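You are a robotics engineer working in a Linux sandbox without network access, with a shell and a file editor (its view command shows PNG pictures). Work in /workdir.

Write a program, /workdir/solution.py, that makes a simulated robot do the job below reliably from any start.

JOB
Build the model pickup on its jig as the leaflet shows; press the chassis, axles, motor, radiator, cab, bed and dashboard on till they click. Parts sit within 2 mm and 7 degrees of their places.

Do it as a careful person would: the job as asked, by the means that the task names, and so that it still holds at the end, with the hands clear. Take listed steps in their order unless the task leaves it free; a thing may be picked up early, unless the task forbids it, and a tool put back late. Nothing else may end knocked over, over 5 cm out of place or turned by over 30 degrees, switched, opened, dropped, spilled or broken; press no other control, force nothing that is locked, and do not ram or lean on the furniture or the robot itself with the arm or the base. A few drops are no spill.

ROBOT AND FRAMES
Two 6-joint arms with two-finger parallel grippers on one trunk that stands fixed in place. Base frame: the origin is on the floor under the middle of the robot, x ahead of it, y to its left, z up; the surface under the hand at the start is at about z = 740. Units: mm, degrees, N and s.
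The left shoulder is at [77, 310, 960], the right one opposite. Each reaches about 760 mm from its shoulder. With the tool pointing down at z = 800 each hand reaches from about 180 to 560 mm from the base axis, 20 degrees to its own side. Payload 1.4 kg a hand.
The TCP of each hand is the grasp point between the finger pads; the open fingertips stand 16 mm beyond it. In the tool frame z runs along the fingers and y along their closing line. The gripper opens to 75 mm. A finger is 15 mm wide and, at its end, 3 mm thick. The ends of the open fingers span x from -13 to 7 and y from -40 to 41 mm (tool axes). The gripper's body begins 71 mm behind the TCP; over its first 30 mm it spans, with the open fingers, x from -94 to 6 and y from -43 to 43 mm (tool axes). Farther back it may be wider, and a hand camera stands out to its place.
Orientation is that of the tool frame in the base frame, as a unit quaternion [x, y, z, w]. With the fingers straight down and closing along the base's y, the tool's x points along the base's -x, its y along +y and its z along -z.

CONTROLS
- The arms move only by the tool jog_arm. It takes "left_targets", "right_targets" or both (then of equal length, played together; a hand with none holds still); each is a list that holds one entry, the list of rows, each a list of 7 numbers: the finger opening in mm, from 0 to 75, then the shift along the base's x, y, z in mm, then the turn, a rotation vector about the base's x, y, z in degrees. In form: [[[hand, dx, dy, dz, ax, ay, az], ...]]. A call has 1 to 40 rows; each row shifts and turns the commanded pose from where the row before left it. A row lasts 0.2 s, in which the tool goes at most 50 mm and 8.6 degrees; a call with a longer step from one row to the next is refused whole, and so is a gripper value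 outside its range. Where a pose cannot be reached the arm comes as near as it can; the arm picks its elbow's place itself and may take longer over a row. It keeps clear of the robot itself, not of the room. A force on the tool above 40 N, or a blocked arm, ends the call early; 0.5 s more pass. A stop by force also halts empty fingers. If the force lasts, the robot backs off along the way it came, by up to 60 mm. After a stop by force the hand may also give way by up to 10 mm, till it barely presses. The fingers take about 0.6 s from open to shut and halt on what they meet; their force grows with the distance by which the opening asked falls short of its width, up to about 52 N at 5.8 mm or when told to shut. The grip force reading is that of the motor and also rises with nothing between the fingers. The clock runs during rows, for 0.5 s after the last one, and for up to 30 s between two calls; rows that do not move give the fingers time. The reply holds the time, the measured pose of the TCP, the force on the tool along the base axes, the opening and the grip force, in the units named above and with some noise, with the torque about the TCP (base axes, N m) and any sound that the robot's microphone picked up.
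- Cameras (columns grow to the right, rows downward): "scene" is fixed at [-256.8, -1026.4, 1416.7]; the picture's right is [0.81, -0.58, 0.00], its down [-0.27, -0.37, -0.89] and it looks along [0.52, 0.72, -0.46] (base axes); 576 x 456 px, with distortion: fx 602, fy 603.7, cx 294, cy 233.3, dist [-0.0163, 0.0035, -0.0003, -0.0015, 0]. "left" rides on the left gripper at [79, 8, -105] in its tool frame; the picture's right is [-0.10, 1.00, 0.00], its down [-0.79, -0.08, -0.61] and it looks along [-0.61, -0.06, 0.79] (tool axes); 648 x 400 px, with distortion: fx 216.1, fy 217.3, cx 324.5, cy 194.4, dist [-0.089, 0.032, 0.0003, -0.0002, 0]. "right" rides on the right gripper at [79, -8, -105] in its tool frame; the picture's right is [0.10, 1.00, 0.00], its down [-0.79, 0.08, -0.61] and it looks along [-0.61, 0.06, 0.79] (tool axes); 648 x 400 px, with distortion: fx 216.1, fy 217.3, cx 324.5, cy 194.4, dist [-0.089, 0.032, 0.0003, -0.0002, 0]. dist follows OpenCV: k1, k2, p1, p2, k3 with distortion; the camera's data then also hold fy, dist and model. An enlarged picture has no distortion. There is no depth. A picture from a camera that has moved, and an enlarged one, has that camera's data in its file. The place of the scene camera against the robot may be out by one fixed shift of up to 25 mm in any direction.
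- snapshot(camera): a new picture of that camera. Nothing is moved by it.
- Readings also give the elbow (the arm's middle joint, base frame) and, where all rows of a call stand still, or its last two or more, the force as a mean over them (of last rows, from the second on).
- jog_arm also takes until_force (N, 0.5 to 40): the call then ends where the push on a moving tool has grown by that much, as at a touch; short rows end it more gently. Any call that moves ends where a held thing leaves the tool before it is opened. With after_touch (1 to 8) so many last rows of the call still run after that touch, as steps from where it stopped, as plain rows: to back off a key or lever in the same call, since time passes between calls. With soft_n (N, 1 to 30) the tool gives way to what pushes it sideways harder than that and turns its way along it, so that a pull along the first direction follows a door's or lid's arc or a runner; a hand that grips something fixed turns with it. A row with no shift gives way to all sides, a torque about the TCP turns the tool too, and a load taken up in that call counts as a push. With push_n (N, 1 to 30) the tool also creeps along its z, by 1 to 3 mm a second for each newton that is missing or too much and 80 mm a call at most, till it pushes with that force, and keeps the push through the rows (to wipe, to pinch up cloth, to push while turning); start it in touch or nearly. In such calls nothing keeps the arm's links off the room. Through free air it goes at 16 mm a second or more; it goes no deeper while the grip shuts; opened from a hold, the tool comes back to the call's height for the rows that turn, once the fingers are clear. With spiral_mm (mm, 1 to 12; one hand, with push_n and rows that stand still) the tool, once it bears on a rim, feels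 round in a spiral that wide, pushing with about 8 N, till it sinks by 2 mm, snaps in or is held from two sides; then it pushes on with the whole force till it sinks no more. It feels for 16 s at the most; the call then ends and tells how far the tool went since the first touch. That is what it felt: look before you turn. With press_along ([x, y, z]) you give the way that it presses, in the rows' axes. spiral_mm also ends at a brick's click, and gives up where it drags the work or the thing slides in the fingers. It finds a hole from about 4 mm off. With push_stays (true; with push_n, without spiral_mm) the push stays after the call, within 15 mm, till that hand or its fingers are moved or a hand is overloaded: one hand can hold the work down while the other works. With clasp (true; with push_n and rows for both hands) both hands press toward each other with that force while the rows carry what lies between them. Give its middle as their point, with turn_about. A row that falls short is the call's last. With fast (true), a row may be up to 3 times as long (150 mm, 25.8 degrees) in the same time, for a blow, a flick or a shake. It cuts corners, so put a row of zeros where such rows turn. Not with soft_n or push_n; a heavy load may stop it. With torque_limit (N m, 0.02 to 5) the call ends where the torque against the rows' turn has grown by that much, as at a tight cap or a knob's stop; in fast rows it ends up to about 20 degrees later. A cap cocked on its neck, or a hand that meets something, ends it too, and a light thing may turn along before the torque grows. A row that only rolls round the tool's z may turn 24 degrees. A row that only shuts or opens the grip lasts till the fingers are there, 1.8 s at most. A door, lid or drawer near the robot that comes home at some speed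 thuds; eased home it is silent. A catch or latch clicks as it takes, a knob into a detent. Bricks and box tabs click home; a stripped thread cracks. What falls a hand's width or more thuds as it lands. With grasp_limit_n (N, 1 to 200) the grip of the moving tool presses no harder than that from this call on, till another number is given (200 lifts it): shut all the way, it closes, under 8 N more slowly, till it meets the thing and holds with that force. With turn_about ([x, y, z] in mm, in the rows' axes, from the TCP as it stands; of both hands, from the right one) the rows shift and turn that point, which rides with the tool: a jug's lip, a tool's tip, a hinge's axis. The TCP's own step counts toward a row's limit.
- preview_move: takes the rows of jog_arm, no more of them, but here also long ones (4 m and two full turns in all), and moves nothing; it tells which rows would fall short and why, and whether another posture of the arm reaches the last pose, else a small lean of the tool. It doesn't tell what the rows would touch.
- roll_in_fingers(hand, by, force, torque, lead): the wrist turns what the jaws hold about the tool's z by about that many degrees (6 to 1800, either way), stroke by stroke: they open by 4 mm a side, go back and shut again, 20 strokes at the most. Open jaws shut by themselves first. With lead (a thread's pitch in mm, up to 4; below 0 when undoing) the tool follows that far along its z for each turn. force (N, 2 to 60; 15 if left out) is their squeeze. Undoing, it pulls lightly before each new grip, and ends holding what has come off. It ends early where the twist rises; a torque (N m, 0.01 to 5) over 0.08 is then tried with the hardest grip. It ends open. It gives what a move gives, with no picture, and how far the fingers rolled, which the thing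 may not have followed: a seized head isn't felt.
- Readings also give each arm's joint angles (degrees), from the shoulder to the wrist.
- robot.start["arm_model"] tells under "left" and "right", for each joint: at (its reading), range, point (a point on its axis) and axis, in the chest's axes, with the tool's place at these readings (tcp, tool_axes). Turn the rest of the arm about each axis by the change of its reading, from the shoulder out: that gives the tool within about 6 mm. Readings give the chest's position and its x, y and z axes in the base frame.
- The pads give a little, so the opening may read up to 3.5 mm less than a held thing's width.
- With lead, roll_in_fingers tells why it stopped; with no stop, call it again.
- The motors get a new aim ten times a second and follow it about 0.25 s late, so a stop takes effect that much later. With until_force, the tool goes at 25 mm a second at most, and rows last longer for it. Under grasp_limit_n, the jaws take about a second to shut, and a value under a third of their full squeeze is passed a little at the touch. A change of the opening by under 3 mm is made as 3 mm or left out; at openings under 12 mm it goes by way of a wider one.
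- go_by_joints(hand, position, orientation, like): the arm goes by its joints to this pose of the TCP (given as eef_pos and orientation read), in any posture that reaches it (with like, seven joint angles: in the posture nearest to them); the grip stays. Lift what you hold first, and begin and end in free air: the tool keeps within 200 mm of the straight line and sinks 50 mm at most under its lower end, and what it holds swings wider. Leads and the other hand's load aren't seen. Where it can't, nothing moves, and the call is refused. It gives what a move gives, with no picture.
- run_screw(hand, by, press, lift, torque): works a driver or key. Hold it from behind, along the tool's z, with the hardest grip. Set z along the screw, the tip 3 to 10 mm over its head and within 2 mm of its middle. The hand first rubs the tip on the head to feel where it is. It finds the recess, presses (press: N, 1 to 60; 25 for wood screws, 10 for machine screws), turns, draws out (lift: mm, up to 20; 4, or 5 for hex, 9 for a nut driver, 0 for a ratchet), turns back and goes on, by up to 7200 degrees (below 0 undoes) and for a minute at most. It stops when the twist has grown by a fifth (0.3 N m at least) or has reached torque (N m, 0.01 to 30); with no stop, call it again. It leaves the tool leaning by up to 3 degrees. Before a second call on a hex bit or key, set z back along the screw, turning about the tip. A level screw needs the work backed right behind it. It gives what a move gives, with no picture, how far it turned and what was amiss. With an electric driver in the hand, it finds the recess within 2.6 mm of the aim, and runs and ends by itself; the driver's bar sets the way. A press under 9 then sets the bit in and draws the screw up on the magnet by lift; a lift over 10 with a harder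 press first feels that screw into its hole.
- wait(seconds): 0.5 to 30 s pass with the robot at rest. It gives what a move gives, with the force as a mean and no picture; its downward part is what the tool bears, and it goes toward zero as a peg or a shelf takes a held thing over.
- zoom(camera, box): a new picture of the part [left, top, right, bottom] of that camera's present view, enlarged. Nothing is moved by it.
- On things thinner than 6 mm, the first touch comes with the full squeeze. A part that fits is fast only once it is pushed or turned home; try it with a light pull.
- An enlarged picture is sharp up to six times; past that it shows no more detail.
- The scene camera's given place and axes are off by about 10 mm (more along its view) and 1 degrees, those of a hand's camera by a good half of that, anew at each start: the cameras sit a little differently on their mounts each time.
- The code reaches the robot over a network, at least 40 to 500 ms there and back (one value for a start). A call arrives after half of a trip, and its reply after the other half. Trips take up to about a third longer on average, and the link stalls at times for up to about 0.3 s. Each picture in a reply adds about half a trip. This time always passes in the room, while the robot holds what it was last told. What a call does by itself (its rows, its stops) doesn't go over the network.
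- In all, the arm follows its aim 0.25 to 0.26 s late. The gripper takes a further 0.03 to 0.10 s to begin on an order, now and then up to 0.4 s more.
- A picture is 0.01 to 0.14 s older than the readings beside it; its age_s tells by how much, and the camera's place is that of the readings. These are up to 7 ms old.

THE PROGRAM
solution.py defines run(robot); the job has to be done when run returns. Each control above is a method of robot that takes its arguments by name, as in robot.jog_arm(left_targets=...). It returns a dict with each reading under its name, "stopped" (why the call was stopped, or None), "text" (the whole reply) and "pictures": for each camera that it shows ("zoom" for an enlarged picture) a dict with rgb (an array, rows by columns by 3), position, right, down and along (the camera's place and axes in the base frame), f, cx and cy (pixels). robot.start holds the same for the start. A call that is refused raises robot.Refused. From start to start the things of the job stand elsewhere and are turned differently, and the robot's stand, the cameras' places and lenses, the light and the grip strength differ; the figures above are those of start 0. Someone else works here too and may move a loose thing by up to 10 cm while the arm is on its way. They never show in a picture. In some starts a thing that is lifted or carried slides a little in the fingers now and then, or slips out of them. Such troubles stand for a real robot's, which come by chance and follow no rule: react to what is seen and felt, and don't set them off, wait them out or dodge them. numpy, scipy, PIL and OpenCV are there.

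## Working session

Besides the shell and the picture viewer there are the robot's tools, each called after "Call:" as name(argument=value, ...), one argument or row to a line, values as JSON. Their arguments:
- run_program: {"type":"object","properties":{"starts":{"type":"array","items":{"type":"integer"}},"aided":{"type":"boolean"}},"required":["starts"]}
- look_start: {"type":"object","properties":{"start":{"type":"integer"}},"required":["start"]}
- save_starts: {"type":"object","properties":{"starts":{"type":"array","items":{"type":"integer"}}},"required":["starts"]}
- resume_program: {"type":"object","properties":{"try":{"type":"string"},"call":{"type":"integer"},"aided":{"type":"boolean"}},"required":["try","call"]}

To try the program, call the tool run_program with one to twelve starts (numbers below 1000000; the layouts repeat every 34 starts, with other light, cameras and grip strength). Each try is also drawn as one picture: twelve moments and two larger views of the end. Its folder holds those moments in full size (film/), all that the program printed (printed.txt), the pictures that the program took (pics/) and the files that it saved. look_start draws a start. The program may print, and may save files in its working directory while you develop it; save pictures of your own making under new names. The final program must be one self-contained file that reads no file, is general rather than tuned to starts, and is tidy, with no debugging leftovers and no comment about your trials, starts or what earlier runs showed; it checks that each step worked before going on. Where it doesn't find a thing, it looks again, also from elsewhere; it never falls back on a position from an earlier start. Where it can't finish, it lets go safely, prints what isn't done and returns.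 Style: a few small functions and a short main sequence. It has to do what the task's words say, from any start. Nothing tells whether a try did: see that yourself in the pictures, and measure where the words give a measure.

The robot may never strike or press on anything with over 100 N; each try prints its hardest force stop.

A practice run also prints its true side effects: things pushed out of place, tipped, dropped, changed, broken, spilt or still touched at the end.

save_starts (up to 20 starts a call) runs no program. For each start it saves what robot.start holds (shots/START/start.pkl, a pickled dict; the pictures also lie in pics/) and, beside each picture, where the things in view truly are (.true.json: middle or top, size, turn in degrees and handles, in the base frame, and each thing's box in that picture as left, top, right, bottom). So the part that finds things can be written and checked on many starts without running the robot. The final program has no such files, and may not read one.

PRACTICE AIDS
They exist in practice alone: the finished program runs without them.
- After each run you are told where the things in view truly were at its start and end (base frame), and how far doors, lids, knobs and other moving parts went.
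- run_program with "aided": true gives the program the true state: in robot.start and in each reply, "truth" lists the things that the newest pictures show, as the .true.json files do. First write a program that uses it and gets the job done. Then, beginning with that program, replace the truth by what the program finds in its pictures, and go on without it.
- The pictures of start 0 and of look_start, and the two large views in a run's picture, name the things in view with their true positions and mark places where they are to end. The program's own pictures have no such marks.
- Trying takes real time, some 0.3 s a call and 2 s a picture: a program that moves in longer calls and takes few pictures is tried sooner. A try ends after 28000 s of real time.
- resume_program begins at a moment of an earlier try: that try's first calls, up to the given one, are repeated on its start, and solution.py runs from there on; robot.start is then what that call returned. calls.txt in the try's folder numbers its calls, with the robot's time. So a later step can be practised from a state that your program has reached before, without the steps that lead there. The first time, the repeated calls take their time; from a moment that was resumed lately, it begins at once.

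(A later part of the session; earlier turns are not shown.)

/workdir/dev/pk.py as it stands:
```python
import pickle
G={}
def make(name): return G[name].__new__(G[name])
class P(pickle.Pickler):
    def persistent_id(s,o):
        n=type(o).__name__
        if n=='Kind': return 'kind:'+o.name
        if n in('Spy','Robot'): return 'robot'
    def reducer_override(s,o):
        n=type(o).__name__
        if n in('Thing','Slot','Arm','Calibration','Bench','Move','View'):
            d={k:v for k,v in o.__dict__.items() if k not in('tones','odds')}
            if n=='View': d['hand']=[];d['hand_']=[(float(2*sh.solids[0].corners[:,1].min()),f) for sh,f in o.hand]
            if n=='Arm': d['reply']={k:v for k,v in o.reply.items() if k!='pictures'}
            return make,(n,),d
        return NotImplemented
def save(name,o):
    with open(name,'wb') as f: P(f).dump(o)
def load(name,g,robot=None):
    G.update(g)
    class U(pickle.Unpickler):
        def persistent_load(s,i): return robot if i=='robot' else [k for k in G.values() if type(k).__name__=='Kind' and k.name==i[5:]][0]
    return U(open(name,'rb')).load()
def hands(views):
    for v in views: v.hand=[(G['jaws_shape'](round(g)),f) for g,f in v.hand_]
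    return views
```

```bash
cd /workdir && cat src/12_handling.py
```

```text
# ---------------------------------------------------------------- looking closely

def close_up(arm, view, shape, frame):
    """An enlarged picture of a shape, from where the view was just taken."""
    return arm.enlarge(view, view.pixels(apply(frame, shape.outline + 8 * unit(shape.outline - shape.middle))))


def look_closely(bench, thing, count, known=()):
    """Wide and enlarged pictures of a thing from so many new sides, taken by the nearer arm if it can."""
    wide, close = [], []
    for arm in sorted(bench.arms, key=lambda arm: norm(apply(arm.calibration.base, shoulder(arm.side)) - thing.middle)):
        for distance in (140, 200):
            tools = bench.vantages(arm, [thing.middle], distance + thing.kind.shape.radius) if len(wide) < count else ()
            for _ in range(count - len(wide) if len(tools) else 0):
                view = bench.go_and_look(arm, tools, thing.samples, [*known, *wide], bench.around(thing))
                if view:
                    wide.append(view)
                    close.append(close_up(arm, view, thing.kind.shape, thing.pose))
    return wide, close


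def likeliest(bench, thing, guesses, views, count):
    """The fits of a thing near the guesses, best first. Those that would float or lie inside of others come to nothing."""
    found, points = [examine(thing.kind, guess, views, bench.around(thing), count) for guess in guesses], bench.points(thing)
    for one in found:
        sunk = max((np.mean(other.kind.shape.depth(apply(inv(other.pose), one.inner[::5]), 1) < 0) for other in bench.beside(thing)), default=0)
        one.quality -= (sunk > 0.1 or drop_of(one, points) > 6) + 0.04 * askew(one.kind, one.pose)
    return sorted(found, key=lambda one: -one.evidence)


def inspect(bench, thing, count=2):
    """Makes sure how a thing lies, also if it has shifted or tumbled; tells whether it is there."""
    kind = thing.kind
    for _ in range(3):
        (wide, close), middle, reach = look_closely(bench, thing, count), thing.middle[:2].round(), 50 + round(kind.shape.radius)
        space = Space(wide + close, middle - reach, middle + reach)
        wanted = space.unexplained(bench.beside(thing)) & (norm(space.places - middle, axis=-1) < 40)
        guesses = [thing.pose] + [guess for _, guess in space.guesses(kind, wanted, 3)]
        guesses += [stepped(kind.shape, guess, np.r_[0, 0, 0, 180 * Z]) for guess in guesses if kind is not WHEEL]
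        found = likeliest(bench, thing, guesses, wide + close, count)
        if wide and kind.grips and (found[0].quality < GOOD or any(move.part.kind is kind for move in bench.failed_moves[-1:])):
            wide, close = (some + more for some, more in zip((wide, close), look_closely(bench, thing, 2, wide)))
            guesses = distinct(kind, [one.pose for one in found])[:4]
            guesses += tumbled_guesses(kind, wide, thing.middle, bench.beside(thing), guesses)
            found = likeliest(bench, thing, guesses, wide + close, 4)
        if found[0].quality < FAIR:
            return False
        shift, thing.pose, thing.quality = norm(found[0].middle - thing.middle), found[0].pose, found[0].quality
        if shift < 8:
            return True
    return False


def check_suspects(bench, kind):
    """While a part of a kind is missing, looks closely at the best suspects."""
    for suspect in [suspect for suspect in bench.suspects if suspect.kind is kind][:3]:
        if kind in bench.missing(PARTS):
            bench.suspects.remove(suspect)
            bench.add([suspect] if inspect(bench, suspect) else [])


def locate(bench, kind, near):
    """The thing of a kind, not yet built in, that lies nearest to a place. It has just been seen closely."""
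    surveyed = False
    for _ in range(4):
        check_suspects(bench, kind)
        things = [thing for thing in bench.all_of(kind) if not thing.built_in]
        if things:
            thing = min(things, key=lambda thing: norm(thing.middle - near))
            if inspect(bench, thing, 2 if thing.loose else 4):
                return thing
            bench.things.remove(thing)
            look_around(bench, thing.middle)
        elif not surveyed:
            take_stock(bench)
            surveyed = True
    raise Mishap(f"no {kind.name} is to be seen")


def in_axes(frame, *sigmas):
    """A doubt given along a frame's axes, in those of the world."""
    axes = np.kron(np.eye(2), frame[:3, :3])
    return axes @ doubt(*sigmas) @ axes.T


def fit_here(bench, arm, view, thing, spread):
    """Fits a thing to an enlargement of the view just taken; gives its pose and the share of its edges found."""
    close = close_up(arm, view, thing.kind.shape, thing.pose)
    return fit(thing.kind.shape, thing.pose, [close], spread, bench.around(thing))[::2]


def see_load(bench, arm, view, sigmas, slip):
    """Finds the load in the fingers, with doubts along the tool's axes. Its pose there is taken over if it
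    has changed by more than the slip, in mm or in two degrees."""
    load, shape = arm.load, arm.load.kind.shape
    load.pose = arm.tool @ arm.held
    views = [close_up(arm, view, shape, load.pose)]
    frame, _, support = fit(shape, load.pose, views, in_axes(arm.tool, *sigmas), bench.around(load))
    if support < 0.5:
        wider, _, wider_support = fit(shape, load.pose, views, in_axes(arm.tool, 4, 0.5, 4, 1, 10, 1), bench.around(load))
        frame, support = (wider, wider_support) if wider_support > support + 0.08 else (frame, support)
    if support < POOR:
        raise Mishap("it has shifted in the fingers")
    step = step_to(load.pose @ pose(shape.middle), frame @ pose(shape.middle))
    if max(norm(step[:3]), norm(step[3:]) / 2) > slip:
        arm.hold(load, inv(arm.tool) @ frame)


def fit_truck(bench, guess, views, reach):
    """Fits the jig with all that is on it, flat on the mat; gives its pose and the share of its edges found."""
    truck = bench.truck
    group = Group([(thing.kind.shape, inv(truck[0].pose) @ thing.pose) for thing in truck])
    return fit(group, guess, views, doubt(reach, reach, 0.05, 0.02, 0.02, reach / 2), bench.around(*truck))[::2]


def see_truck(bench, arm, view, slot):
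    """Makes sure that the jig still stands where it stood, or follows it if it has slid a little.
    The chassis hides too much of the bare jig for that."""
    if slot.kind is CHASSIS:
        return
    close = arm.enlarge(view, view.pixels(apply(slot.place, 60 * np.array([X, Y, -X, -Y]))))
    frame, support = fit_truck(bench, slot.jig.pose, [close], 2)
    if support < POOR:
        bench.truck_lost = True
        raise Mishap("the jig has moved")
    trust = 0 if np.isnan(support) else 1 if norm(step_to(slot.place, frame @ slot.on_jig)[:3]) > 1 else 0.5
    bench.move_truck(moved(slot.jig.pose, trust * step_to(slot.jig.pose, frame)))


def find_truck(bench):
    """Finds the jig anew, with the parts on it."""
    jig = bench.truck[0]
    low, high = jig.middle[:2].round() - 220, jig.middle[:2].round() + 220
    views = look_over(bench, low, high, 3, ())
    space = Space(views, low, high)
    guesses = [jig.pose] + [guess @ flip for _, guess in space.guesses(JIG, space.seen, 3) for flip in TWO_WAYS]
    fits = [fit_truck(bench, guess, best_views(views, Thing(JIG, guess).samples, 4), 4) for guess in guesses]
    frame, support = max(fits, key=lambda found: np.nan_to_num(found[1]))
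    if not support > FAIR:
        raise Mishap("the jig is not to be seen")
    bench.move_truck(frame)
    bench.move_truck(fit_truck(bench, jig.pose, look_closely(bench, jig, 4)[1], 1)[0])
    bench.truck_lost = False


# ---------------------------------------------------------------- handling parts

SLIDING = 1.5, 0.2, 1.5, 0.3, 3, 0.3


def let_go(arm, opening):
    """Opens the fingers and draws them back."""
    if arm.held_up:
        arm.straight(arm.tool)
    if arm.load:
        arm.release()
    arm.grip(opening)
    arm.straight(arm.tool @ pose(-STAND_OFF * Z), stride=10)


def grasp(bench, move):
    """Shuts the fingers on a part."""
    arm, part = move.arm, move.part
    part.pose = move.source
    arm.grip(move.openings[0])
    bench.travel(arm, part.pose @ move.grip @ pose(-STAND_OFF * Z))
    frame, support = fit_here(bench, arm, arm.look(), part, doubt(1, 1, 0.3, 0.5, 0.5, 1))
    if support < POOR or norm(frame[:3, 3] - part.pose[:3, 3]) > 3:
        raise Mishap("it is no longer where it was")
    part.pose, tool = frame, frame @ move.grip
    try:
        for short, across, along in ((STAND_OFF - 7, 2, 3), (6, 2, 3), (0, 1, 1.2)):
            if not arm.creep(tool @ pose(-short * Z), -tool[:3, 2], across, along):
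                raise Mishap("the fingers met something")
        arm.grip(0)
        if abs(arm.gap - move.width + 1) > 3:
            raise Mishap("the fingers did not close on it as they should")
        arm.hold(part, moved(pose(), step_to(pose(), inv(arm.tool) @ tool) * (1, 0, 1, 0, 1, 0)) @ inv(move.grip))
        see_load(bench, arm, arm.look(), (0.4, 0.8, 0.4, 0.7, 0.7, 1), 0)
    except Mishap:
        let_go(arm, move.openings[0])
        raise


def pick(bench, move):
    """Takes a part up."""
    grasp(bench, move)
    move.arm.straight(moved(move.arm.tool, LIFT * move.way))
    if move.arm.held_up:
        let_go(move.arm, move.openings[0])
        raise Mishap("it does not come free")


def set_down(bench, arm, tool, opening):
    """Leaves the load on the mat, with the tool in about a pose."""
    part = arm.load
    bench.travel(arm, moved(tool, LIFT * Z))
    try:
        see_load(bench, arm, arm.look(), SLIDING, 1.5)
    except Mishap:
        tool = moved(tool, 5 * Z)
    else:
        tool = moved(tool, -min(room_below(part.kind.shape.outline, tool @ arm.held), room_below(hand_shape(opening).outline, tool) - 1) * Z)
    arm.straight(moved(tool, 5 * Z), stride=8, rest=2)
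    if not arm.creep(tool, Z, 2, 1.2) and arm.tool[2, 3] > tool[2, 3] + 8:
        arm.straight(moved(arm.tool, LIFT * Z))
        raise Mishap("something is in the way of setting it down")
    arm.straight(moved(arm.tool, -2 * Z))
    let_go(arm, opening)
    part.pose = settled(part.kind, part.pose)


class Push:
    """A push against a slot's way, from the tool's present pose. It is to bring a point that rides with the tool to a goal."""

    def __init__(self, arm, slot, rider, goal):
        self.arm, self.slot, self.rider, self.goal = arm, slot, rider, goal
        self.lead, self.clicks, self.force, self.stopped = arm.lead, arm.clicks, 0, False
        self.end = moved(arm.tool, -self.height * slot.way)

    @property
    def off(self):
        return apply(self.arm.tool, self.rider) - self.goal

    @property
    def height(self):
        """How far there is to go; the readings tell less by what the links bend."""
        return self.off @ self.slot.way + FLEX * self.force

    def steer(self, shift):
        """Shifts the line along which it aims."""
        self.end = moved(self.end, shift - self.slot.way * (shift @ self.slot.way))

    def aim(self, height, force=0, stride=8, sway=0):
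        """Aims so that the tool, held up at a height, pushes with a force. It may sway round a circle meanwhile."""
        circle = self.slot.around(np.arange(9) * 60) * np.c_[[0.5, 1, 1, 1, 1, 1, 1, 0.5, 0]] if sway else np.zeros((1, 3))
        postures = self.arm.joints(moved(self.end, (height - FLEX * force) * self.slot.way + sway * circle)) + self.lead
        self.stopped = not self.arm.through([self.arm.pushing(q, -force * self.slot.way, self.goal) for q in postures], stride=stride)
        self.force = 0 if self.stopped else force
        self.slot.clicked |= self.slot.clicks and self.arm.clicks > self.clicks

    def seek(self, tips):
        """Rubs a part over the tips of its pegs, steering it toward them; tells whether it slid on."""
        force = self.slot.forces[0]
        self.aim(tips - 1.5, stride=2)
        self.aim(tips - 1.5, force, stride=4)
        for sway in (3, 4) if self.slot.from_above else (2.5, 3, 3.5, 4, 4.5):
            if tips - 2.7 < self.height < tips + 3:
                self.steer(-0.8 * self.off)
                self.aim(tips - 1.5, force, 6, sway)
        return self.height <= tips - 2.7

    def press(self, sway=0):
        """Pushes harder step by step, till the part clicks or has gone as far as it can."""
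        for force in self.slot.forces[1:]:
            if not self.slot.clicked and not self.stopped and norm(self.arm.force) < 35 and self.height > -3:
                self.aim(min(self.height, 3), force, sway=sway)

    def ease(self, back):
        """Takes the push off, aiming so far back from where the part is."""
        self.aim(self.height + back, stride=15)

    def follow(self):
        """Shifts its line to that on which the part has come to run."""
        self.steer(apply(self.arm.tool, self.rider) - apply(self.end, self.rider))


def proud(slot, frame):
    """How far a part in a pose stands out of a slot; not a number if it is not on its pegs at all."""
    step = min(step_to(slot.place @ slot.kind.turns, frame), key=lambda step: norm(step[3:]))
    height, tilt = step[:3] @ slot.way, norm(np.cross(step[3:], slot.way) if slot.kind is WHEEL else step[3:])
    return height if height < slot.depth - 2 and norm(np.cross(step[:3], slot.way)) < 2.5 and tilt < 10 else np.nan


def seen_proud(bench, arm, view, slot, part, if_hidden):
    """The same for the part that should be in a slot, as seen in the view just taken."""
    part.pose = slot.place
    frame, support = fit_here(bench, arm, view, part, doubt(*(0.6 + 2 * abs(slot.way)), 1.5, 1.5, 1.5))
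    return if_hidden if np.isnan(support) else proud(slot, frame) if support > FAIR else np.nan


def push_home(bench, push):
    """Pushes the load down its pegs; tells whether it is heard or seen to be on them."""
    arm, slot = push.arm, push.slot
    for sway in (0, 3, 4):
        push.press(sway)
        push.ease(4 if slot.from_above else -3)
        height = 0 if slot.clicked else seen_proud(bench, arm, arm.look(), slot, arm.load, 0)
        if slot.clicks or not height > 1:
            break
        push.follow()
    return np.isfinite(height)


def push_on(bench, arm, slot, target):
    """The same from just before its pegs."""
    push = Push(arm, slot, arm.held[:3, 3], target[:3, 3])
    if push.seek(slot.depth):
        return push_home(bench, push)
    push.ease(4 if slot.from_above else 1)
    return slot.clicked


def enter(bench, arm, slot, target):
    """Brings the load from before its slot onto the pegs, or else back again; tells whether it is on."""
    def tool_at(height):
        return moved(target, height * slot.way) @ inv(arm.held)

    arm.through([arm.exact_joints(tool_at(height)) for height in (LIFT + 3, LIFT - 5)], stride=4)
    arm.creep(tool_at(LIFT - 8), slot.way, 1, 2)
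    arm.look()
    if arm.creep(tool_at(slot.depth + 2), slot.way, 0.55, 2) and push_on(bench, arm, slot, target):
        return True
    arm.straight(tool_at(LIFT), stride=8)
    return False


def mount(bench, slot, move):
    """Puts the load into its slot."""
    arm, turned = move.arm, inv(slot.place) @ move.target
    bench.travel(arm, moved(move.target, LIFT * slot.way) @ inv(arm.held))
    for k, offset in enumerate(np.c_[[0, 0, 1, 1, 1.5, 1.5, 2, 2]] * slot.around(np.arange(8) * 140)):
        view = arm.look()
        see_load(bench, arm, view, SLIDING, 0 if k else 1.5)
        see_truck(bench, arm, view, slot)
        slid = step_to(pose(), arm.held @ move.grip)
        if norm(slid[:3]) > 5 or norm(slid[3:]) > 10:
            raise Mishap("it has slid in the fingers")
        if enter(bench, arm, slot, moved(slot.place @ turned, offset)):
            let_go(arm, move.openings[1])
            slot.part = move.part
            return
    bench.truck_lost = True
    raise Mishap("it does not go onto its pegs")


def press_home(bench, slot):
    """Presses the part in a slot with the shut fingertips."""
    arm, tool = plan_press(bench, slot)
    if abs(arm.tool[2, 3] - tool[2, 3]) < 60:
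        bench.travel(arm, moved(arm.tool, 30 * Z))
    arm.opening = 0
    bench.travel(arm, moved(tool, 25 * slot.way))
    arm.look()
    arm.straight(moved(tool, 12 * slot.way), stride=8)
    arm.creep(moved(tool, 7 * slot.way), slot.way, 1.5, 2)
    spot = apply(slot.place, slot.spot)
    push = Push(arm, slot, apply(inv(tool), spot), spot)
    push.aim(-1, stride=3)
    push.press()
    push.ease(4)
    arm.straight(moved(tool, 25 * slot.way), stride=10)


def push_in(bench, slot):
    """Takes hold of a wheel that stands proud, and pushes it along its axle."""
    move = plan_push_in(bench, slot)
    grasp(bench, move)
    push_home(bench, Push(move.arm, slot, move.arm.held[:3, 3], slot.place[:3, 3]))
    let_go(move.arm, move.openings[0])


def height_in(bench, slot):
    """How far the part in a slot stands proud. If it is out of the slot, it counts as loose again."""
    part = slot.part
    part.pose = slot.place
    arm = min(bench.arms, key=lambda arm: norm(arm.tool[:3, 3] - part.middle))
    if norm(arm.tool[:3, 3] - part.middle) < 120:
        view = arm.look()
        see_truck(bench, arm, view, slot)
        height = seen_proud(bench, arm, view, slot, part, np.nan)
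        if abs(height) < 1.3:
            return height
    if not inspect(bench, part, 3) or np.isnan(proud(slot, part.pose)):
        slot.part, part.built_in = None, False
        raise Mishap("it is not in its place")
    return proud(slot, part.pose)


# ---------------------------------------------------------------- the job

def put_back(bench, move):
    """Leaves the load of a failed move on the mat; if there is no way there, on whatever lies below it."""
    arm = move.arm
    try:
        set_down(bench, arm, plan_put_back(bench, move), move.openings[0])
    except Mishap:
        if arm.load:
            arm.load.pose = arm.tool @ arm.held
            arm.straight(moved(arm.tool, -drop_of(arm.load, bench.points(arm.load)) * Z), stride=5)
            let_go(arm, move.openings[0])


def carry(bench, move, slot=None):
    """Makes a move, into the slot if one is given. If it fails, the part is put back, or expected below where it was lost."""
    try:
        pick(bench, move)
        if slot:
            mount(bench, slot, move)
        else:
            set_down(bench, move.arm, move.target @ move.grip, move.openings[1])
            ups = (settled(move.part.kind, move.target) @ move.part.kind.turns)[:, 2, :3]
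            if not inspect(bench, move.part) or (ups @ move.part.pose[2, :3]).max() < 0.9:
                raise Mishap("it has not stayed as it was set down")
    except Mishap:
        bench.failed_moves.append(move)
        if move.arm.load:
            put_back(bench, move)
        move.part.pose = moved(move.part.pose, -drop_of(move.part, bench.points(move.part)) * Z)
        raise


def set_aside(bench, part):
    """Moves a loose part to a free spot; tells whether there was a way to."""
    move = inspect(bench, part) and plan_aside(bench, part)
    if move:
        carry(bench, move)
    return bool(move)


def nudge(bench, part):
    """Slides a part that cannot be gripped where it lies, with the shut fingertips."""
    arm, tool, stroke = plan_nudge(bench, part)
    arm.grip(0)
    bench.travel(arm, tool @ pose(-STAND_OFF * Z))
    arm.look()
    arm.straight(tool @ pose(-8 * Z), stride=8)
    if arm.creep(tool, -tool[:3, 2], 2, 1.5):
        arm.straight(moved(tool, stroke), stride=4)
        part.pose = moved(part.pose, 0.8 * stroke)
        arm.straight(moved(tool, 0.8 * stroke), stride=5)
    let_go(arm, 0)


def clear_site(bench):
    """Sets aside the parts that the truck would shut in before it is their turn."""
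    for part in [thing for thing in bench.things if thing.loose]:
        earlier = bench.model[:[slot.kind for slot in bench.slots].index(part.kind)]
        if room_from(earlier, apply(part.pose, part.kind.shape.outline)).min() < 18:
            attempt(set_aside, bench, part, [])


def make_room(bench, part, slot):
    """Sets aside a loose part that stands in the way of another, or of its slot; or else nudges that one into the open."""
    def distance(other):
        return min(room_from([other], thing.samples).min() for thing in (part, Thing(part.kind, slot.place)))

    near = sorted((other for other in bench.things if other.loose and other is not part and distance(other) < 130), key=distance)
    needed = next((near[:k + 1] for k in range(len(near)) if plan(bench, part, slot, near[:k + 1])), [])
    if not any(set_aside(bench, other) for other in reversed(needed)):
        if plan_aside(bench, part):
            raise Mishap("the fingers find no way to put it in")
        nudge(bench, part)


def is_home(bench, slot):
    """Whether the part in a slot is home. One that should click counts as home without that only after three presses."""
    height = 0 if slot.clicked else height_in(bench, slot)
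    home = slot.clicked or height < min(1.3 + 0.3 * slot.presses, 2) and slot.presses >= 3 * slot.clicks
    slot.part.pose, slot.part.built_in = moved(slot.place, (0 if home else height) * slot.way), home
    return home


def advance(bench, slot):
    """Does the next thing that it takes to fill a slot; tells whether its part is home."""
    if bench.truck_lost:
        find_truck(bench)
    elif slot.part is None:
        part = locate(bench, slot.kind, slot.place[:3, 3])
        move = plan(bench, part, slot)
        if move:
            carry(bench, move, slot if move.last else None)
        else:
            make_room(bench, part, slot)
    elif is_home(bench, slot):
        return True
    elif slot.presses < 4:
        slot.presses += 1
        (press_home if slot.from_above else push_in)(bench, slot)
    else:
        slot.part, slot.presses = None, 0
    return False


def attempt(step, bench, subject, mishaps):
    """Takes a step with a part or a slot; a mishap is told of and added to the list."""
    try:
        return step(bench, subject)
    except Mishap as mishap:
        print(f"{subject.kind.name}: {mishap}")
        mishaps.append(str(mishap))


def fill(bench, slot):
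    """Gets a part home in a slot, coping with what goes wrong unless it does so again and again; tells whether it is home."""
    mishaps = []
    return any(attempt(advance, bench, slot, mishaps) for _ in range(20) if max(map(mishaps.count, mishaps), default=0) < 4)


def review(bench):
    """Looks at all the parts again and mends what has come loose, till nothing has; gives the slots that are amiss."""
    for rounds_left in (3, 2, 1, 0):
        amiss = [slot for slot in bench.slots if not (slot.part and attempt(is_home, bench, slot, []))]
        if not amiss or not rounds_left or not all(fill(bench, slot) for slot in amiss):
            return amiss


def build(bench):
    """Builds the pickup; gives the slots that are not filled."""
    take_stock(bench, get_bearings(bench))
    jig = locate(bench, JIG, 0)
    jig.pose = settled(JIG, jig.pose)
    bench.slots = leaflet_steps(jig)
    clear_site(bench)
    for k, slot in enumerate(bench.slots):
        if not fill(bench, slot):
            return bench.slots[k:]
    return review(bench)


def run(robot):
    bench = Bench([Arm(robot, "right"), Arm(robot, "left")])
    try:
        undone = ", ".join(slot.kind.name for slot in build(bench))
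        print(f"Not built in: {undone}." if undone else "The pickup is built.")
        for arm in bench.arms:
            bench.park(arm)
    except (Mishap, robot.Refused) as mishap:
        print(f"The pickup is not built: {mishap}.")
```

```bash
cd /workdir && sed -n 583,710p runs/051_start83/log.txt | cut -c1-210; cat runs/051_start83/printed.txt
```

```text
REVIEW call 1871
    likeliest 3 q0.69 (171,98,47) up1.00 | q0.33 (175,84,24) up1.00 | q0.29 (175,108,21) up1.00 | q-0.99 (169,90,8) up-0.00
  inspect 194 wheel True q0.69 [171.5  98.1  47.2] up1.00 ASKEW [-1.4  0.3 -0.3 -2.3 -0.2  1.3] 3 views 13s 
  not home wheel
    fit 195 see_truck q0.64 [0.5 0.5 0.  0.  0.  0.3] at slot [0.1 0.7] 
    fit 196 height_in q0.62 [ 0.   0.4 -0.3  0.1  0.   0.3] 
    likeliest 3 q0.72 (172,-88,48) up1.00 | q0.25 (172,-94,24) up1.00 | q0.20 (172,-80,17) up1.00 | q0.06 (159,-52,23) up1.00
  inspect 197 wheel True q0.72 [172.6 -88.4  48. ] up1.00 ASKEW [-1.6 -0.4  0.6  0.9 -0.1  0.4] 3 views 15s 
  not home wheel
    likeliest 3 q0.74 (259,-87,47) up1.00 | q0.28 (261,-96,21) up1.00 | q0.21 (264,-78,21) up1.00
  inspect 198 wheel True q0.74 [259.  -87.5  47.4] up1.00 ASKEW [ 0.8  0.  -0.1  1.2  0.2 -0.4] 3 views 8s 
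    fit 199 see_truck q0.69 [-0.3  0.   0.  -0.  -0.   0. ] at slot [-0.3 -0. ] 
    fit 200 height_in qnan [0. 0. 0. 0. 0. 0.] 
    likeliest 3 q0.68 (201,-28,67) up1.00 | q0.22 (201,-27,69) up1.00 | q0.13 (170,-39,5) up-0.65 | q0.12 (170,-38,5) up-0.65
  inspect 201 seat True q0.68 [202. -29.  68.] up1.00 ASKEW [ 0.3 -0.2 -0.8 -0.  -1.3 -1.1] 3 views 14s 
    fit 202 see_truck q0.72 [-0.3 -0.4  0.   0.  -0.  -0.2] at slot [-0.4 -0.4] 
    fit 203 height_in q0.71 [-0.1 -0.5 -0.5 -0.1 -0.2 -0.3] 
    fit 204 see_truck q0.62 [-0.4  0.   0.   0.  -0.  -0.1] at slot [-0.3  0. ] 
    fit 205 height_in q0.66 [-0.2 -0.1  0.2  1.9  0.9  1.7] 
    fit 206 see_truck q0.76 [ 0.1 -0.2 -0.   0.  -0.  -0.1] at slot [-0.  -0.2] 
    fit 207 height_in q0.79 [ 0.4 -0.3  0.6  0.4  0.   0.3] 
    fit 208 see_truck q0.73 [ 0.  -0.1 -0.   0.  -0.  -0. ] at slot [-0.  -0.1] 
    fit 209 height_in q0.77 [ 0.  -0.1 -0.3 -0.2 -0.2 -0.3] 
    likeliest 3 q0.74 (214,119,49) up1.00 | q0.60 (214,116,49) up1.00 | q0.32 (184,108,6) up-0.91 | q0.25 (186,111,8) up1.00
  inspect 210 bumper True q0.74 [214.5 119.3  49.8] up1.00 ASKEW [-0.3  0.9 -0.6  0.3 -0.1  0.2] 3 views 14s 
    likeliest 3 q0.68 (215,-118,50) up1.00 | q0.61 (215,-115,50) up1.00 | q0.08 (185,-110,7) up1.00 | q0.08 (183,-115,7) up-0.00
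  inspect 211 bumper True q0.68 [ 215.9 -118.5   50.2] up1.00 ASKEW [ 0.5  0.3 -0.2  1.2  0.1 -0.6] 3 views 12s 
STEP 3 wheel call 2023 clock 2407 real 1689
    likeliest 3 q0.70 (171,98,47) up1.00 | q0.27 (174,110,25) up1.00 | q0.16 (169,93,23) up1.00 | q0.12 (190,124,24) up1.00
  inspect 212 wheel True q0.70 [171.5  98.1  47.2] up1.00 ASKEW [-1.4  0.3 -0.3  0.9 -0.1  1.4] 3 views 13s 
  not home wheel
  PUSH IN right -5/25 (60, 60) 11s
    fit 213 grasp q0.83 [-0.3  0.   0.1 -0.   0.1  1.3] 
    creep grasp 1 [1.2 0.8 1.5] True
    creep grasp 1 [-1.4  0.2 -1. ] True
    creep grasp 2 [-0.1 -0.6  1.1] True
    fit 214 see_load q0.84 [ 0.3  0.5  0.2  0.  -0.1 -0.1] 
    push push_home 2058 F2:-0.6/3(-0.4,0.4) F4:-1.1/6(-0.7,-0.0) F0:-0.2/2(-0.1,0.3) eased -0.2
    fit 215 push_home q0.85 [-0.6  0.2  0.1  0.2  0.6  1.8] 
      straight let_go across 1.1 along -3.8 (plain 2.3 -1.3)
    fit 216 see_truck q0.66 [0.5 0.4 0.  0.  0.  0. ] at slot [0.5 0.4] 
    fit 217 height_in q0.83 [-0.7 -0.2  0.  -0.3  0.   1.4] 
STEP 5 wheel call 2065 clock 2466 real 1732
    likeliest 3 q0.72 (172,-88,48) up1.00 | q0.26 (172,-94,24) up1.00 | q0.19 (172,-77,23) up1.00 | q0.00 (165,-122,5) up0.00
  inspect 218 wheel True q0.72 [172.5 -88.5  48.2] up1.00 ASKEW [-1.2 -0.5  0.7  1.6 -0.1  0.4] 3 views 15s 
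    likeliest 3 q0.69 (172,98,47) up1.00 | q0.31 (176,107,25) up1.00 | q0.23 (173,85,20) up1.00 | q0.03 (176,128,20) up1.00
  inspect 219 wheel True q0.69 [172.6  98.2  47.3] up1.00 ASKEW [-0.5  0.2 -0.1  1.1 -0.2  1.5] 3 views 12s 
    fit 220 see_truck q0.64 [0.3 0.4 0.  0.  0.  0.3] at slot [-0.3  0.7] 
    fit 221 height_in q0.64 [-0.1  0.4 -0.2  0.  -0.1  0.4] 
    likeliest 3 q0.69 (172,-88,48) up1.00 | q0.23 (174,-79,26) up1.00 | q0.10 (174,-97,22) up1.00 | q-0.00 (165,-122,5) up-0.00
  inspect 222 wheel True q0.69 [172.5 -88.4  48.1] up1.00 ASKEW [-1.6 -0.5  0.6  1.  -0.1  0.3] 3 views 14s 
  not home wheel
    likeliest 3 q0.80 (259,-87,47) up1.00 | q0.23 (263,-91,28) up1.00 | q0.22 (261,-78,26) up1.00 | q0.02 (273,-116,6) up0.00
  inspect 223 wheel True q0.80 [259.  -87.6  47.7] up1.00 ASKEW [ 0.9 -0.2  0.2 -0.8  0.3 -0.1] 3 views 12s 
    likeliest 3 q0.64 (202,-28,68) up1.00 | q0.25 (201,-30,71) up0.99 | q0.11 (172,-18,10) up-0.00 | q0.09 (172,-3,10) up0.01
  inspect 224 seat True q0.64 [202.1 -28.9  68.3] up1.00 ASKEW [-0.1 -0.3 -0.6 -0.5  0.  -1. ] 3 views 9s 
    fit 225 see_truck q0.70 [-0.4  0.   0.   0.  -0.  -0.2] at slot [-0.5 -0. ] 
    fit 226 height_in q0.75 [-0.2  0.1 -0.7 -0.2 -0.  -0.4] 
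    fit 227 see_truck q0.62 [-0.3  0.5  0.  -0.  -0.   0.1] at slot [-0.3  0.5] 
    fit 228 height_in q0.62 [-0.5  0.4  0.1  1.6 -0.5  0.8] 
    fit 229 see_truck q0.71 [-0.1 -0.3  0.  -0.  -0.  -0.1] at slot [-0.3 -0.3] 
    fit 230 height_in q0.82 [-0.5 -0.3  0.4 -0.2 -0.  -0.1] 
    fit 231 see_truck q0.72 [ 0.  -0.1  0.  -0.  -0.  -0.1] at slot [-0.1 -0.1] 
    fit 232 height_in q0.74 [-0.3 -0.2 -0.1 -0.3  0.2 -0.3] 
    likeliest 3 q0.74 (214,119,49) up1.00 | q0.60 (214,116,49) up1.00 | q0.31 (187,108,5) up-0.91 | q0.23 (188,112,8) up1.00
  inspect 233 bumper True q0.74 [214.6 119.4  49.8] up1.00 ASKEW [-0.2  0.4 -0.6 -0.1 -0.3  0.2] 3 views 14s 
    likeliest 3 q0.69 (215,-118,50) up1.00 | q0.60 (216,-115,50) up1.00 | q0.07 (184,-110,8) up1.00 | q0.09 (183,-111,7) up-0.00
  inspect 234 bumper True q0.69 [ 216.  -118.5   50.2] up1.00 ASKEW [ 0.5 -0.  -0.1  1.6 -0.  -0.6] 3 views 10s 
STEP 5 wheel call 2198 clock 2620 real 1828
    fit 235 see_truck q0.76 [ 0.6 -0.2  0.  -0.  -0.  -0.2] at slot [ 0.4 -0. ] 
    fit 236 height_in q0.81 [-1.  -0.3  0.3 -0.2 -0.4  0.1] 
    likeliest 3 q0.69 (172,98,47) up1.00 | q0.32 (177,88,25) up1.00 | q0.30 (176,107,25) up1.00 | q0.02 (172,89,6) up0.00
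  inspect 237 wheel True q0.69 [172.6  98.2  47.2] up1.00 ASKEW [-0.7 -0.  -0.3 -2.2 -0.3  1.5] 3 views 15s 
    fit 238 see_truck q0.62 [0.4 0.3 0.  0.  0.  0.5] at slot [-0.4  0.6] 
    fit 239 height_in q0.69 [-0.1  0.3 -0.3  0.1 -0.   0.4] 
    likeliest 3 q0.72 (172,-88,47) up1.00 | q0.22 (174,-79,26) up1.00 | q0.12 (174,-97,23) up1.00 | q0.06 (159,-52,24) up1.00
  inspect 240 wheel True q0.72 [172.5 -88.4  47.9] up1.00 ASKEW [-1.6 -0.6  0.4  0.5 -0.1  0.2] 3 views 17s 
  not home wheel
    likeliest 3 q0.80 (259,-87,47) up1.00 | q0.21 (265,-93,24) up1.00 | q0.16 (264,-77,19) up1.00 | q0.02 (275,-116,9) up-0.00
  inspect 241 wheel True q0.80 [259.1 -87.6  47.7] up1.00 ASKEW [ 0.9 -0.2  0.2 -1.5  0.3 -0. ] 3 views 12s 
    likeliest 3 q0.66 (202,-28,68) up1.00 | q0.19 (201,-29,69) up1.00 | q0.09 (172,-18,10) up-0.00 | q-0.00 (171,-35,10) up-0.00
  inspect 242 seat True q0.66 [202.1 -28.9  68.2] up1.00 ASKEW [-0.1 -0.4 -0.7 -0.4 -0.4 -0.7] 3 views 10s 
    fit 243 see_truck q0.70 [-0.6 -0.1  0.   0.  -0.  -0.2] at slot [-0.7 -0.2] 
    fit 244 height_in q0.76 [-0.2  0.1 -0.8 -0.2 -0.1 -0.5] 
    fit 245 see_truck q0.62 [-0.4  0.4  0.  -0.  -0.   0.1] at slot [-0.4  0.4] 
    fit 246 height_in q0.62 [-0.6  0.4  0.   1.6 -0.8  0.4] 
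    fit 247 see_truck q0.70 [-0.2 -0.3  0.   0.  -0.  -0. ] at slot [-0.3 -0.3] 
    fit 248 height_in q0.82 [-0.5 -0.4  0.3 -0.3 -0.  -0.1] 
    fit 249 see_truck q0.72 [ 0.  -0.2  0.  -0.  -0.  -0.2] at slot [-0.1 -0.2] 
    fit 250 height_in q0.74 [-0.2 -0.2 -0.2 -0.2  0.1 -0.2] 
    likeliest 3 q0.75 (214,119,49) up1.00 | q0.60 (214,116,49) up1.00 | q0.31 (187,108,6) up-0.91 | q0.22 (186,112,8) up1.00
  inspect 251 bumper True q0.75 [214.6 119.3  49.9] up1.00 ASKEW [-0.2  0.5 -0.6  0.2 -0.2  0.2] 3 views 13s 
    likeliest 3 q0.69 (215,-118,50) up1.00 | q0.60 (216,-115,50) up1.00 | q0.09 (184,-110,7) up1.00 | q0.11 (182,-110,7) up0.01
  inspect 252 bumper True q0.69 [ 216.  -118.5   50.3] up1.00 ASKEW [ 0.5  0.  -0.1  1.6 -0.  -0.6] 3 views 11s 
STEP 5 wheel call 2329 clock 2760 real 1918
    fit 253 see_truck q0.76 [ 0.7 -0.2  0.  -0.  -0.  -0.2] at slot [ 0.4 -0. ] 
    fit 254 height_in q0.81 [-1.1 -0.2  0.4 -0.2 -0.4  0.1] 
    likeliest 3 q0.69 (172,98,47) up1.00 | q0.31 (176,107,24) up1.00 | q0.31 (177,88,25) up1.00 | q-1.01 (171,89,7) up0.00
  inspect 255 wheel True q0.69 [172.6  98.2  47.2] up1.00 ASKEW [-0.7  0.  -0.3  1.2 -0.2  1.5] 3 views 14s 
    fit 256 see_truck q0.63 [0.3 0.3 0.  0.  0.  0.4] at slot [-0.3  0.6] 
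    fit 257 height_in q0.67 [-0.2  0.4 -0.3  0.1 -0.   0.4] 
    likeliest 3 q0.71 (172,-88,48) up1.00 | q0.23 (172,-77,21) up1.00 | q0.12 (173,-96,22) up1.00 | q0.02 (166,-118,8) up-0.00
  inspect 258 wheel True q0.71 [172.5 -88.5  48.1] up1.00 ASKEW [-1.6 -0.7  0.6  2.7 -0.1  0.3] 3 views 15s 
  not home wheel
    likeliest 3 q0.72 (258,-87,47) up1.00 | q0.29 (253,-77,28) up1.00 | q0.28 (261,-98,22) up1.00 | q0.18 (271,-83,17) up1.00
  inspect 259 wheel True q0.72 [259.  -87.5  47.4] up1.00 ASKEW [ 0.9 -0.  -0.1  1.2  0.2 -0.3] 3 views 11s 
    fit 260 see_truck q0.69 [-0.2 -0.1  0.  -0.  -0.   0.1] at slot [-0.2 -0.1] 
    fit 261 height_in qnan [ 0.2 -0.  -0.2 -0.5  0.1 -0.2] 
    likeliest 3 q0.64 (201,-28,67) up1.00 | q0.29 (201,-27,67) up1.00 | q-0.00 (172,-4,10) up0.01 | q-0.05 (176,6,12) up0.01
  inspect 262 seat True q0.64 [201.8 -29.   68. ] up1.00 ASKEW [ 0.  -0.2 -0.9  0.2 -1.1 -0.2] 3 views 8s 
    fit 263 see_truck q0.70 [-0.4 -0.1  0.   0.  -0.  -0. ] at slot [-0.4 -0.1] 
    fit 264 height_in q0.59 [-0.2 -0.  -0.5 -0.4  0.7 -0.8] 
    fit 265 see_truck q0.67 [-0.2  0.  -0.   0.  -0.  -0. ] at slot [-0.2  0. ] 
    fit 266 height_in q0.66 [-0.3  0.2 -0.2  0.2  0.3  0.4] 
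    fit 267 see_truck q0.71 [ 0.1 -0.   0.   0.  -0.  -0.2] at slot [-0.2 -0. ] 
    fit 268 height_in q0.78 [-0.6  0.   0.3  1.  -0.3 -0.1] 
    fit 269 see_truck q0.73 [-0.2 -0.   0.  -0.   0.   0. ] at slot [-0.2 -0. ] 
    fit 270 height_in q0.72 [-0.2 -0.1 -0.5 -0.1 -0.1 -0.5] 
    likeliest 3 q0.74 (214,119,49) up1.00 | q0.60 (214,116,49) up1.00 | q0.31 (186,107,5) up-0.91 | q0.23 (187,111,8) up1.00
  inspect 271 bumper True q0.74 [214.6 119.3  49.9] up1.00 ASKEW [-0.   0.5 -0.5  0.1 -0.3  0.1] 3 views 12s 
    likeliest 3 q0.69 (215,-118,50) up1.00 | q0.60 (215,-115,50) up1.00 | q0.07 (187,-110,8) up1.00 | q0.10 (182,-110,7) up0.01
  inspect 272 bumper True q0.69 [ 215.9 -118.5   50.2] up1.00 ASKEW [ 0.3  0.  -0.1  1.7  0.  -0.6] 3 views 11s 
REVIEWED ['wheel']
END call 2461 clock 2900 real 2006 cpu 432 MB 839
radiator: it has slid in the fingers
Not built in: wheel.
```

```bash
cd /workdir && grep -n "STEP\|MISHAP\|stock\|NONE\|NUDGE\|aside" runs/051_start70/log.txt | cut -c1-260
```

```text
2:  stock 1 take_stock 164s missing ['bed', 'bumper'] clutter 14206 jig q75 (215,0); rack q61 (215,300); chassis q72 (116,-3); axle q75 (69,58); axle q72 (364,251); wheel q69 (283,301); wheel q68 (192,301); wheel q70 (146,301); wheel q65 (237,301); motor q64 (
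7:  aside radiator left w35.6 -80/10>-60/11 [ 20.3 151.7]
21:STEP 0 chassis call 201 clock 267 real 253
45:STEP 1 axle call 245 clock 337 real 294
70:STEP 2 axle call 301 clock 417 real 342
107:STEP 3 wheel call 414 clock 571 real 425
134:STEP 4 wheel call 472 clock 646 real 464
153:STEP 5 wheel call 534 clock 715 real 502
181:STEP 6 wheel call 590 clock 793 real 544
224:STEP 7 motor call 694 clock 931 real 626
246:STEP 8 radiator call 766 clock 1035 real 684
286:STEP 9 cab call 881 clock 1198 real 781
302:STEP 10 seat call 929 clock 1273 real 830
327:  MISHAP 1057 it is not in its place ['is_home', 'height_in']
346:STEP 11 seat call 1106 clock 1491 real 961
380:STEP 12 dashboard call 1195 clock 1620 real 1049
398:STEP 13 windshield call 1260 clock 1716 real 1108
417:STEP 14 bed call 1305 clock 1774 real 1145
442:STEP 15 tank call 1363 clock 1858 real 1194
461:STEP 16 roll bar call 1415 clock 1924 real 1231
588:  MISHAP 1600 it does not go onto its pegs ['carry', 'mount']
616:STEP 17 bumper call 1732 clock 2387 real 1558
647:STEP 18 bumper call 1921 clock 2605 real 1688
648:  stock 192 take_stock 58s missing [] clutter 11884 bumper q46 (328,81) up-0.90 suspects 
656:  stock 194 look_around 37s missing ['bumper'] clutter 11884  suspects bumper q38 (329,169) bumper q39 (330,168) bumper q35 (363,212)
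683:  stock 199 look_around 41s missing ['bumper'] clutter 11884  suspects bumper q35 (326,106)
689:  MISHAP 2590 no bumper is to be seen ['locate']
690:  stock 201 take_stock 56s missing [] clutter 13425 bumper q65 (193,380) up0.98 suspects 
749:STEP 3 wheel call 2918 clock 3734 real 2346
752:STEP 6 wheel call 2943 clock 3770 real 2364
```

```bash
cd /workdir && cat dev/h.py
```

```text
import sys,time,json,traceback,os
sys.path.insert(0,'/workdir/dev')
import pk
np.set_printoptions(precision=1,suppress=True,linewidth=250)
ARG=json.load(open('/workdir/dev/arg.json'));ARG.update(ARG.get(os.getcwd().split('start')[-1],{}))
def LOG(*a):
    with open('log.txt','a') as f: print(*a,file=f)
def odd(r): return [l for l in r['text'].splitlines() if not l.startswith(('left_','right_','clock','chest','left joints','right joints','stops so far'))]
class Spy:
    def __init__(s,robot): s.r=robot;s.start=robot.start;s.Refused=robot.Refused;s.n=0;s.clock=0
    def __getattr__(s,k):
        f=getattr(s.r,k)
        def g(*a,**kw):
            s.n+=1
            try: r=f(*a,**kw)
            except s.Refused as e: LOG('  !! refused',s.n,k,str(e)[:200]);raise
            s.clock=r.get('clock',s.clock)
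            o=[l for l in odd(r) if k not in('snapshot','zoom') or 'heard' in l]
            if o and o!=['heard: snap']: LOG('  !!',s.n,k,sys._getframe(4).f_code.co_name,' | '.join(o)[:330])
            return r
        return g
def overlay(view,things,gamma=0.75,col=(0,255,0)):
    im=(255*(view.rgb[...,::-1]/255)**gamma).astype(np.uint8).copy()
    for k,(shape,frame) in enumerate(things):
        e=shape.seen_edges(apply(inv(frame),view.camera[:3,3]));P=apply(frame,e[:,:3])
        ok=in_sight(view,P,[t for j,t in enumerate(things) if j!=k]);T=e[:,4:7]@frame[:3,:3].T*e[:,3:4]*0.22
        for a,b in zip(view.pixels(P-T)[ok],view.pixels(P+T)[ok]):
            cv2.line(im,tuple((a*16).round().astype(int).tolist()),tuple((b*16).round().astype(int).tolist()),col,1,cv2.LINE_AA,4)
    return np.ascontiguousarray(im[::-1,::-1])
SHOTS=[0]
def show(tag,views,things,text='',keep=None):
    os.makedirs('o',exist_ok=True);name='%03d_%s'%(SHOTS[0],tag.replace(' ','_'));SHOTS[0]+=1
    for k,view in enumerate(views):
        im=overlay(view,things)
        for c,w in(((0,0,0),3),((0,255,255),1)): cv2.putText(im,name+' '+text,(3,14),0,.5,c,w)
        cv2.imwrite('o/%s_%d.jpg'%(name,k),im)
    pk.save('o/'+name+'.pkl',(views,[f for _,f in things],keep));return SHOTS[0]-1
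def kind_of(shape): return ([k for k in [JIG,RACK,LEAFLET]+PARTS if k.shape is shape]+[JIG])[0]
def describe(T): return '%d/%d'%(round(np.degrees(np.arctan2(-T[1,0],-T[0,0]))),round(np.degrees(np.arccos(-T[2,2].clip(-1,1)))))
def wrap(name,owner=None):
    def deco(f):
        old=getattr(owner,name) if owner else globals()[name]
        def new(*a,**k): return f(old,*a,**k)
        setattr(owner,name,new) if owner else globals().__setitem__(name,new)
    return deco
LAST={}
def caller(skip=('new','_','fit_here','seen_proud','fit_truck','<genexpr>','<listcomp>')):
    f=sys._getframe(1)
    while f.f_code.co_name in skip: f=f.f_back
    return f.f_code.co_name
@wrap('fit')
def _(old,shape,guess,views,spread,around=()):
    r=old(shape,guess,views,spread,around);who=caller()
    if who=='see_load' and spread[:3,:3].trace()>30 and not (r[2]>LAST['q']+.08 and LAST['q']<.55): return r
    LAST['q']=r[2]
    if who!='examine':
        d=step_to(guess@pose(shape.middle),r[0]@pose(shape.middle));t='q%.2f %s'%(r[2],d.round(1))+(' at slot %s'%step_to(LAST['slot'].place,r[0]@LAST['slot'].on_jig)[:2] if who=='see_truck' else '')
        n=show(who+'_'+kind_of(shape).name,views,[(shape,r[0])],t,(guess,spread,[(kind_of(s),f) for s,f in around]));LOG('    fit',n,who,t,'' if views[0].sure else 'UNSURE')
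    return r
@wrap('look_closely')
def _(old,b,t,n,known=()):
    w,c=old(b,t,n,known);W,C=LAST['close'] if known else([],[]);LAST['close']=W+w,C+c;return w,c
@wrap('likeliest')
def _(old,b,t,g,v,n):
    r=old(b,t,g,v,n)
    if r[0].quality<GOOD or n>2: LOG('    likeliest',n,' | '.join('q%.2f (%d,%d,%d) up%.2f'%(o.quality,*o.middle,o.pose[2,2]) for o in r[:4]))
    return r
@wrap('look_over')
def _(old,*a): LAST['over']=old(*a);return LAST['over']
@wrap('inspect')
def _(old,bench,part,*a):
    was=part.pose;t=time.time();r=old(bench,part,*a);V=sum(LAST['close'],[])
    n=show('inspect_'+part.kind.name,V[len(V)//2:],[(part.kind.shape,part.pose)],'q%.2f'%part.quality,(V,[part]+[t for t in bench.things if t is not part],0,was))
    LOG('  inspect',n,part.kind.name,r,'q%.2f'%part.quality,part.middle,'up%.2f'%part.pose[2,2],'ASKEW'*bool(askew(part.kind,part.pose)),step_to(was,part.pose).round(1),'%d views %.0fs'%(len(V)//2,time.time()-t),'' if all(v.sure for v in V) else 'UNSURE');return r
def stock(old,bench,*a):
    t=time.time();was=list(bench.things);old(bench,*a);SHOTS[0]+=1;pk.save('stock%03d.pkl'%SHOTS[0],(LAST.pop('over'),bench,was))
    LOG('  stock',SHOTS[0],old.__name__,'%.0fs'%(time.time()-t),'missing',[k.name for k in bench.missing(PARTS)],'clutter',len(bench.clutter),'; '.join('%s q%d (%d,%d)%s'%(t.kind.name,100*t.quality,*t.middle[:2],'' if t.pose[2,2]>.99 else ' up%.2f'%t.pose[2,2]) for t in bench.things if t not in was),'suspects',' '.join('%s q%d (%d,%d)'%(t.kind.name,100*t.quality,*t.middle[:2]) for t in bench.suspects if t.kind in bench.missing(PARTS)))
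wrap('take_stock')(stock);wrap('look_around')(stock)
@wrap('find_leaflet')
def _(old,views):
    t=old(views);pk.save('bearings.pkl',views);LOG('  bearings',len(views),'views; leaflet',t and (t.pose[:3,3],turn_of(t.pose),round(t.quality,2)));return t
@wrap('plan')
def _(old,bench,part,*a):
    t=time.time();m=old(bench,part,*a)
    LOG('  plan',part.kind.name,'NONE' if m is None else '%s w%.1f o%s %s>%s %s m%.0f,%.0f'%(m.arm.name,m.width,[round(o-m.width) for o in m.openings],describe(m.source@m.grip),describe(m.target@m.grip),'last' if m.last else 'regrip %s'%m.target[:2,3],m.arm.margin(m.source@m.grip),m.arm.margin(m.target@m.grip)),'%.1fs'%(time.time()-t));return m
@wrap('plan_aside')
def _(old,bench,part):
    m=old(bench,part);LOG('  aside',part.kind.name,'NONE' if m is None else '%s w%.1f %s>%s %s'%(m.arm.name,m.width,describe(m.source@m.grip),describe(m.target@m.grip),m.target[:2,3]));return m
@wrap('plan_nudge')
def _(old,bench,part):
    t=time.time();a,T,s=old(bench,part);LOG('  NUDGE',part.kind.name,a.name,describe(T),T[:3,2],T[:3,3],s,'%.0fs'%(time.time()-t));return a,T,s
@wrap('set_aside')
def _(old,b,part):
    LAST['b']=b
    try: return old(b,part)
    except Mishap as e: LOG('  MISHAP aside',b.arms[0].robot.n,e);raise
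@wrap('creep',Arm)
def _(old,a,goal,way,*tol):
    n=a.robot.n;r=old(a,goal,way,*tol);LOG('    creep',caller(),a.robot.n-n,step_to(goal,a.tool)[:3],r)
    if not r or a.robot.n-n>5: LOG('\n'.join(RING[-2-(a.robot.n-n):]))
    return r
@wrap('aim',Push)
def _(old,p,depth,force=0,*a,**k):
    old(p,depth,force,*a,**k);LAST.setdefault('push',[]).append('F%d:%.1f/%.0f%s(%.1f,%.1f)'%(force,p.height,p.arm.force@p.slot.way,'*'*p.slot.clicked,*np.delete(p.off,abs(p.slot.way).argmax())))
    if ARG.get('peek') and p.arm.load: peek(p.arm,p.slot)
def peek(a,slot,L=None):
    v=a.look();b=LAST['b'];L=L or a.load;L.pose=a.tool@a.held if a.load else L.pose;c=a.enlarge(v,v.pixels(apply(slot.place,40*np.array([X,Y,-X,-Y]))))
    n=show('peek',[c],[(L.kind.shape,L.pose)]+[(t.kind.shape,t.pose) for t in b.truck],str(step_to(slot.place,L.pose)[:3]));LOG('      peek',n,step_to(slot.place,L.pose)[:3],'lead',a.lead.round(2))
@wrap('ease',Push)
def _(old,p,back):
    if ARG.get('peek2') and p.arm.load: peek(p.arm,p.slot)
    old(p,back);LOG('    push',caller(),p.arm.robot.n,' '.join(LAST.pop('push')),'eased %.1f'%(p.off@p.slot.way))
    if ARG.get('peek2') and p.arm.load: peek(p.arm,p.slot);LAST['peek']=p.arm.load
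@wrap('grip',Arm)
def _(old,a,o):
    old(a,o)
    if LAST.get('peek'): peek(a,LAST['slot'],LAST.pop('peek'))
@wrap('pick')
def _(old,b,m): old(b,m);LOG('    picked',m.arm.robot.n,'gap',m.arm.gap,'held',step_to(pose(),m.arm.held@m.grip))
@wrap('advance')
def _(old,b,slot):
    LAST['slot']=slot;LAST['b']=b;a=b.arms[0];pk.save('s%04d.pkl'%a.robot.n,(b,LAST['slots'],a.robot.n,SHOTS[0]))
    try: return old(b,slot)
    except Mishap as e:
        LOG('  MISHAP',a.robot.n,e,[f.name for f in traceback.extract_tb(e.__traceback__) if f.name not in('_','new')][1:]);LAST['bad']=LAST.get('bad',0)+1
        if LAST['bad']>ARG.get('bad',5): LOG('GIVE UP');raise SystemExit
        raise
@wrap('fill')
def _(old,b,slot):
    a=b.arms[0];k=LAST['slots'].index(slot)
    if k>ARG.get('last',99): raise Mishap('dev stop')
    if not slot.clicked: LOG('STEP',k,slot.kind.name,'call',a.robot.n,'clock %.0f real %.0f'%(a.robot.clock,time.time()-LAST['t']))
    return old(b,slot)
@wrap('review')
def _(old,b): LOG('REVIEW call',b.arms[0].robot.n);pk.save('review.pkl',(b,LAST['slots'],b.arms[0].robot.n,SHOTS[0]));r=old(b);LOG('REVIEWED',[s.kind.name for s in r]);return r
@wrap('is_home')
def _(old,b,slot): LAST['slot']=slot;r=old(b,slot);r or LOG('  not home',slot.kind.name);return r
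@wrap('plan_press')
def _(old,b,slot):
    t=time.time();a,T=old(b,slot);LOG('  PRESS',slot.kind.name,a.name,describe(T),T[:3,2],'%.0fs'%(time.time()-t));return a,T
@wrap('plan_push_in')
def _(old,b,slot):
    t=time.time();m=old(b,slot);LOG('  PUSH IN',m.arm.name,describe(m.source@m.grip),m.openings,'%.0fs'%(time.time()-t));return m
@wrap('leaflet_steps')
def _(old,jig): LAST['slots']=old(jig);LOG('jig',jig.pose[:3,3],turn_of(jig.pose));return LAST['slots']
@wrap('run')
def _(old,robot):
    robot=Spy(robot);LAST['t']=time.time()
    if not ARG.get('state'): old(robot)
    else:
        b,slots,robot.n,SHOTS[0]=pk.load('/workdir/runs/'+ARG['state'],globals(),robot);LAST['slots']=b.slots=slots;b.suspects=getattr(b,'suspects',[])
        exec(ARG.get('do',''),globals(),dict(b=b,slots=slots))
        try: print(all(fill(b,s) for s in slots if not s.part or s is [t for t in slots if t.part][-1]) and ARG.get('final') and [s.kind.name for s in review(b)])
        except Mishap as e: print(e)
    import resource;LOG('END call',robot.n,'clock %.0f real %.0f cpu %.0f MB %.0f'%(robot.clock,time.time()-LAST['t'],time.process_time(),resource.getrusage(0).ru_maxrss/1024))
RING=[]
@wrap('play',Arm)
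def _(old,a,aims):
    t=a.robot.clock;r=old(a,aims);RING.append('      %d %s rows %d dt %.1f aim %s lead %s off %s F %s'%(a.robot.n,caller(('new','_','through','straight')),len(aims),a.robot.clock-t,joints_for(a.side,a.aim).round(1),np.array2string(a.lead,precision=2),step_to(a.aim,a.reading)[:3],a.force));del RING[:-9];return r
@wrap('straight',Arm)
def _(old,a,goal,*x,**k):
    way=unit(step_to(a.tool,goal)[:3]);old(a,goal,*x,**k);d=step_to(goal,a.tool)[:3];o=step_to(a.aim,a.reading)[:3]
    LOG('      straight',caller(),'across %.1f along %.1f (plain %.1f %.1f)'%(norm(np.cross(d,way)),d@way,norm(np.cross(o,way)),o@way))
```

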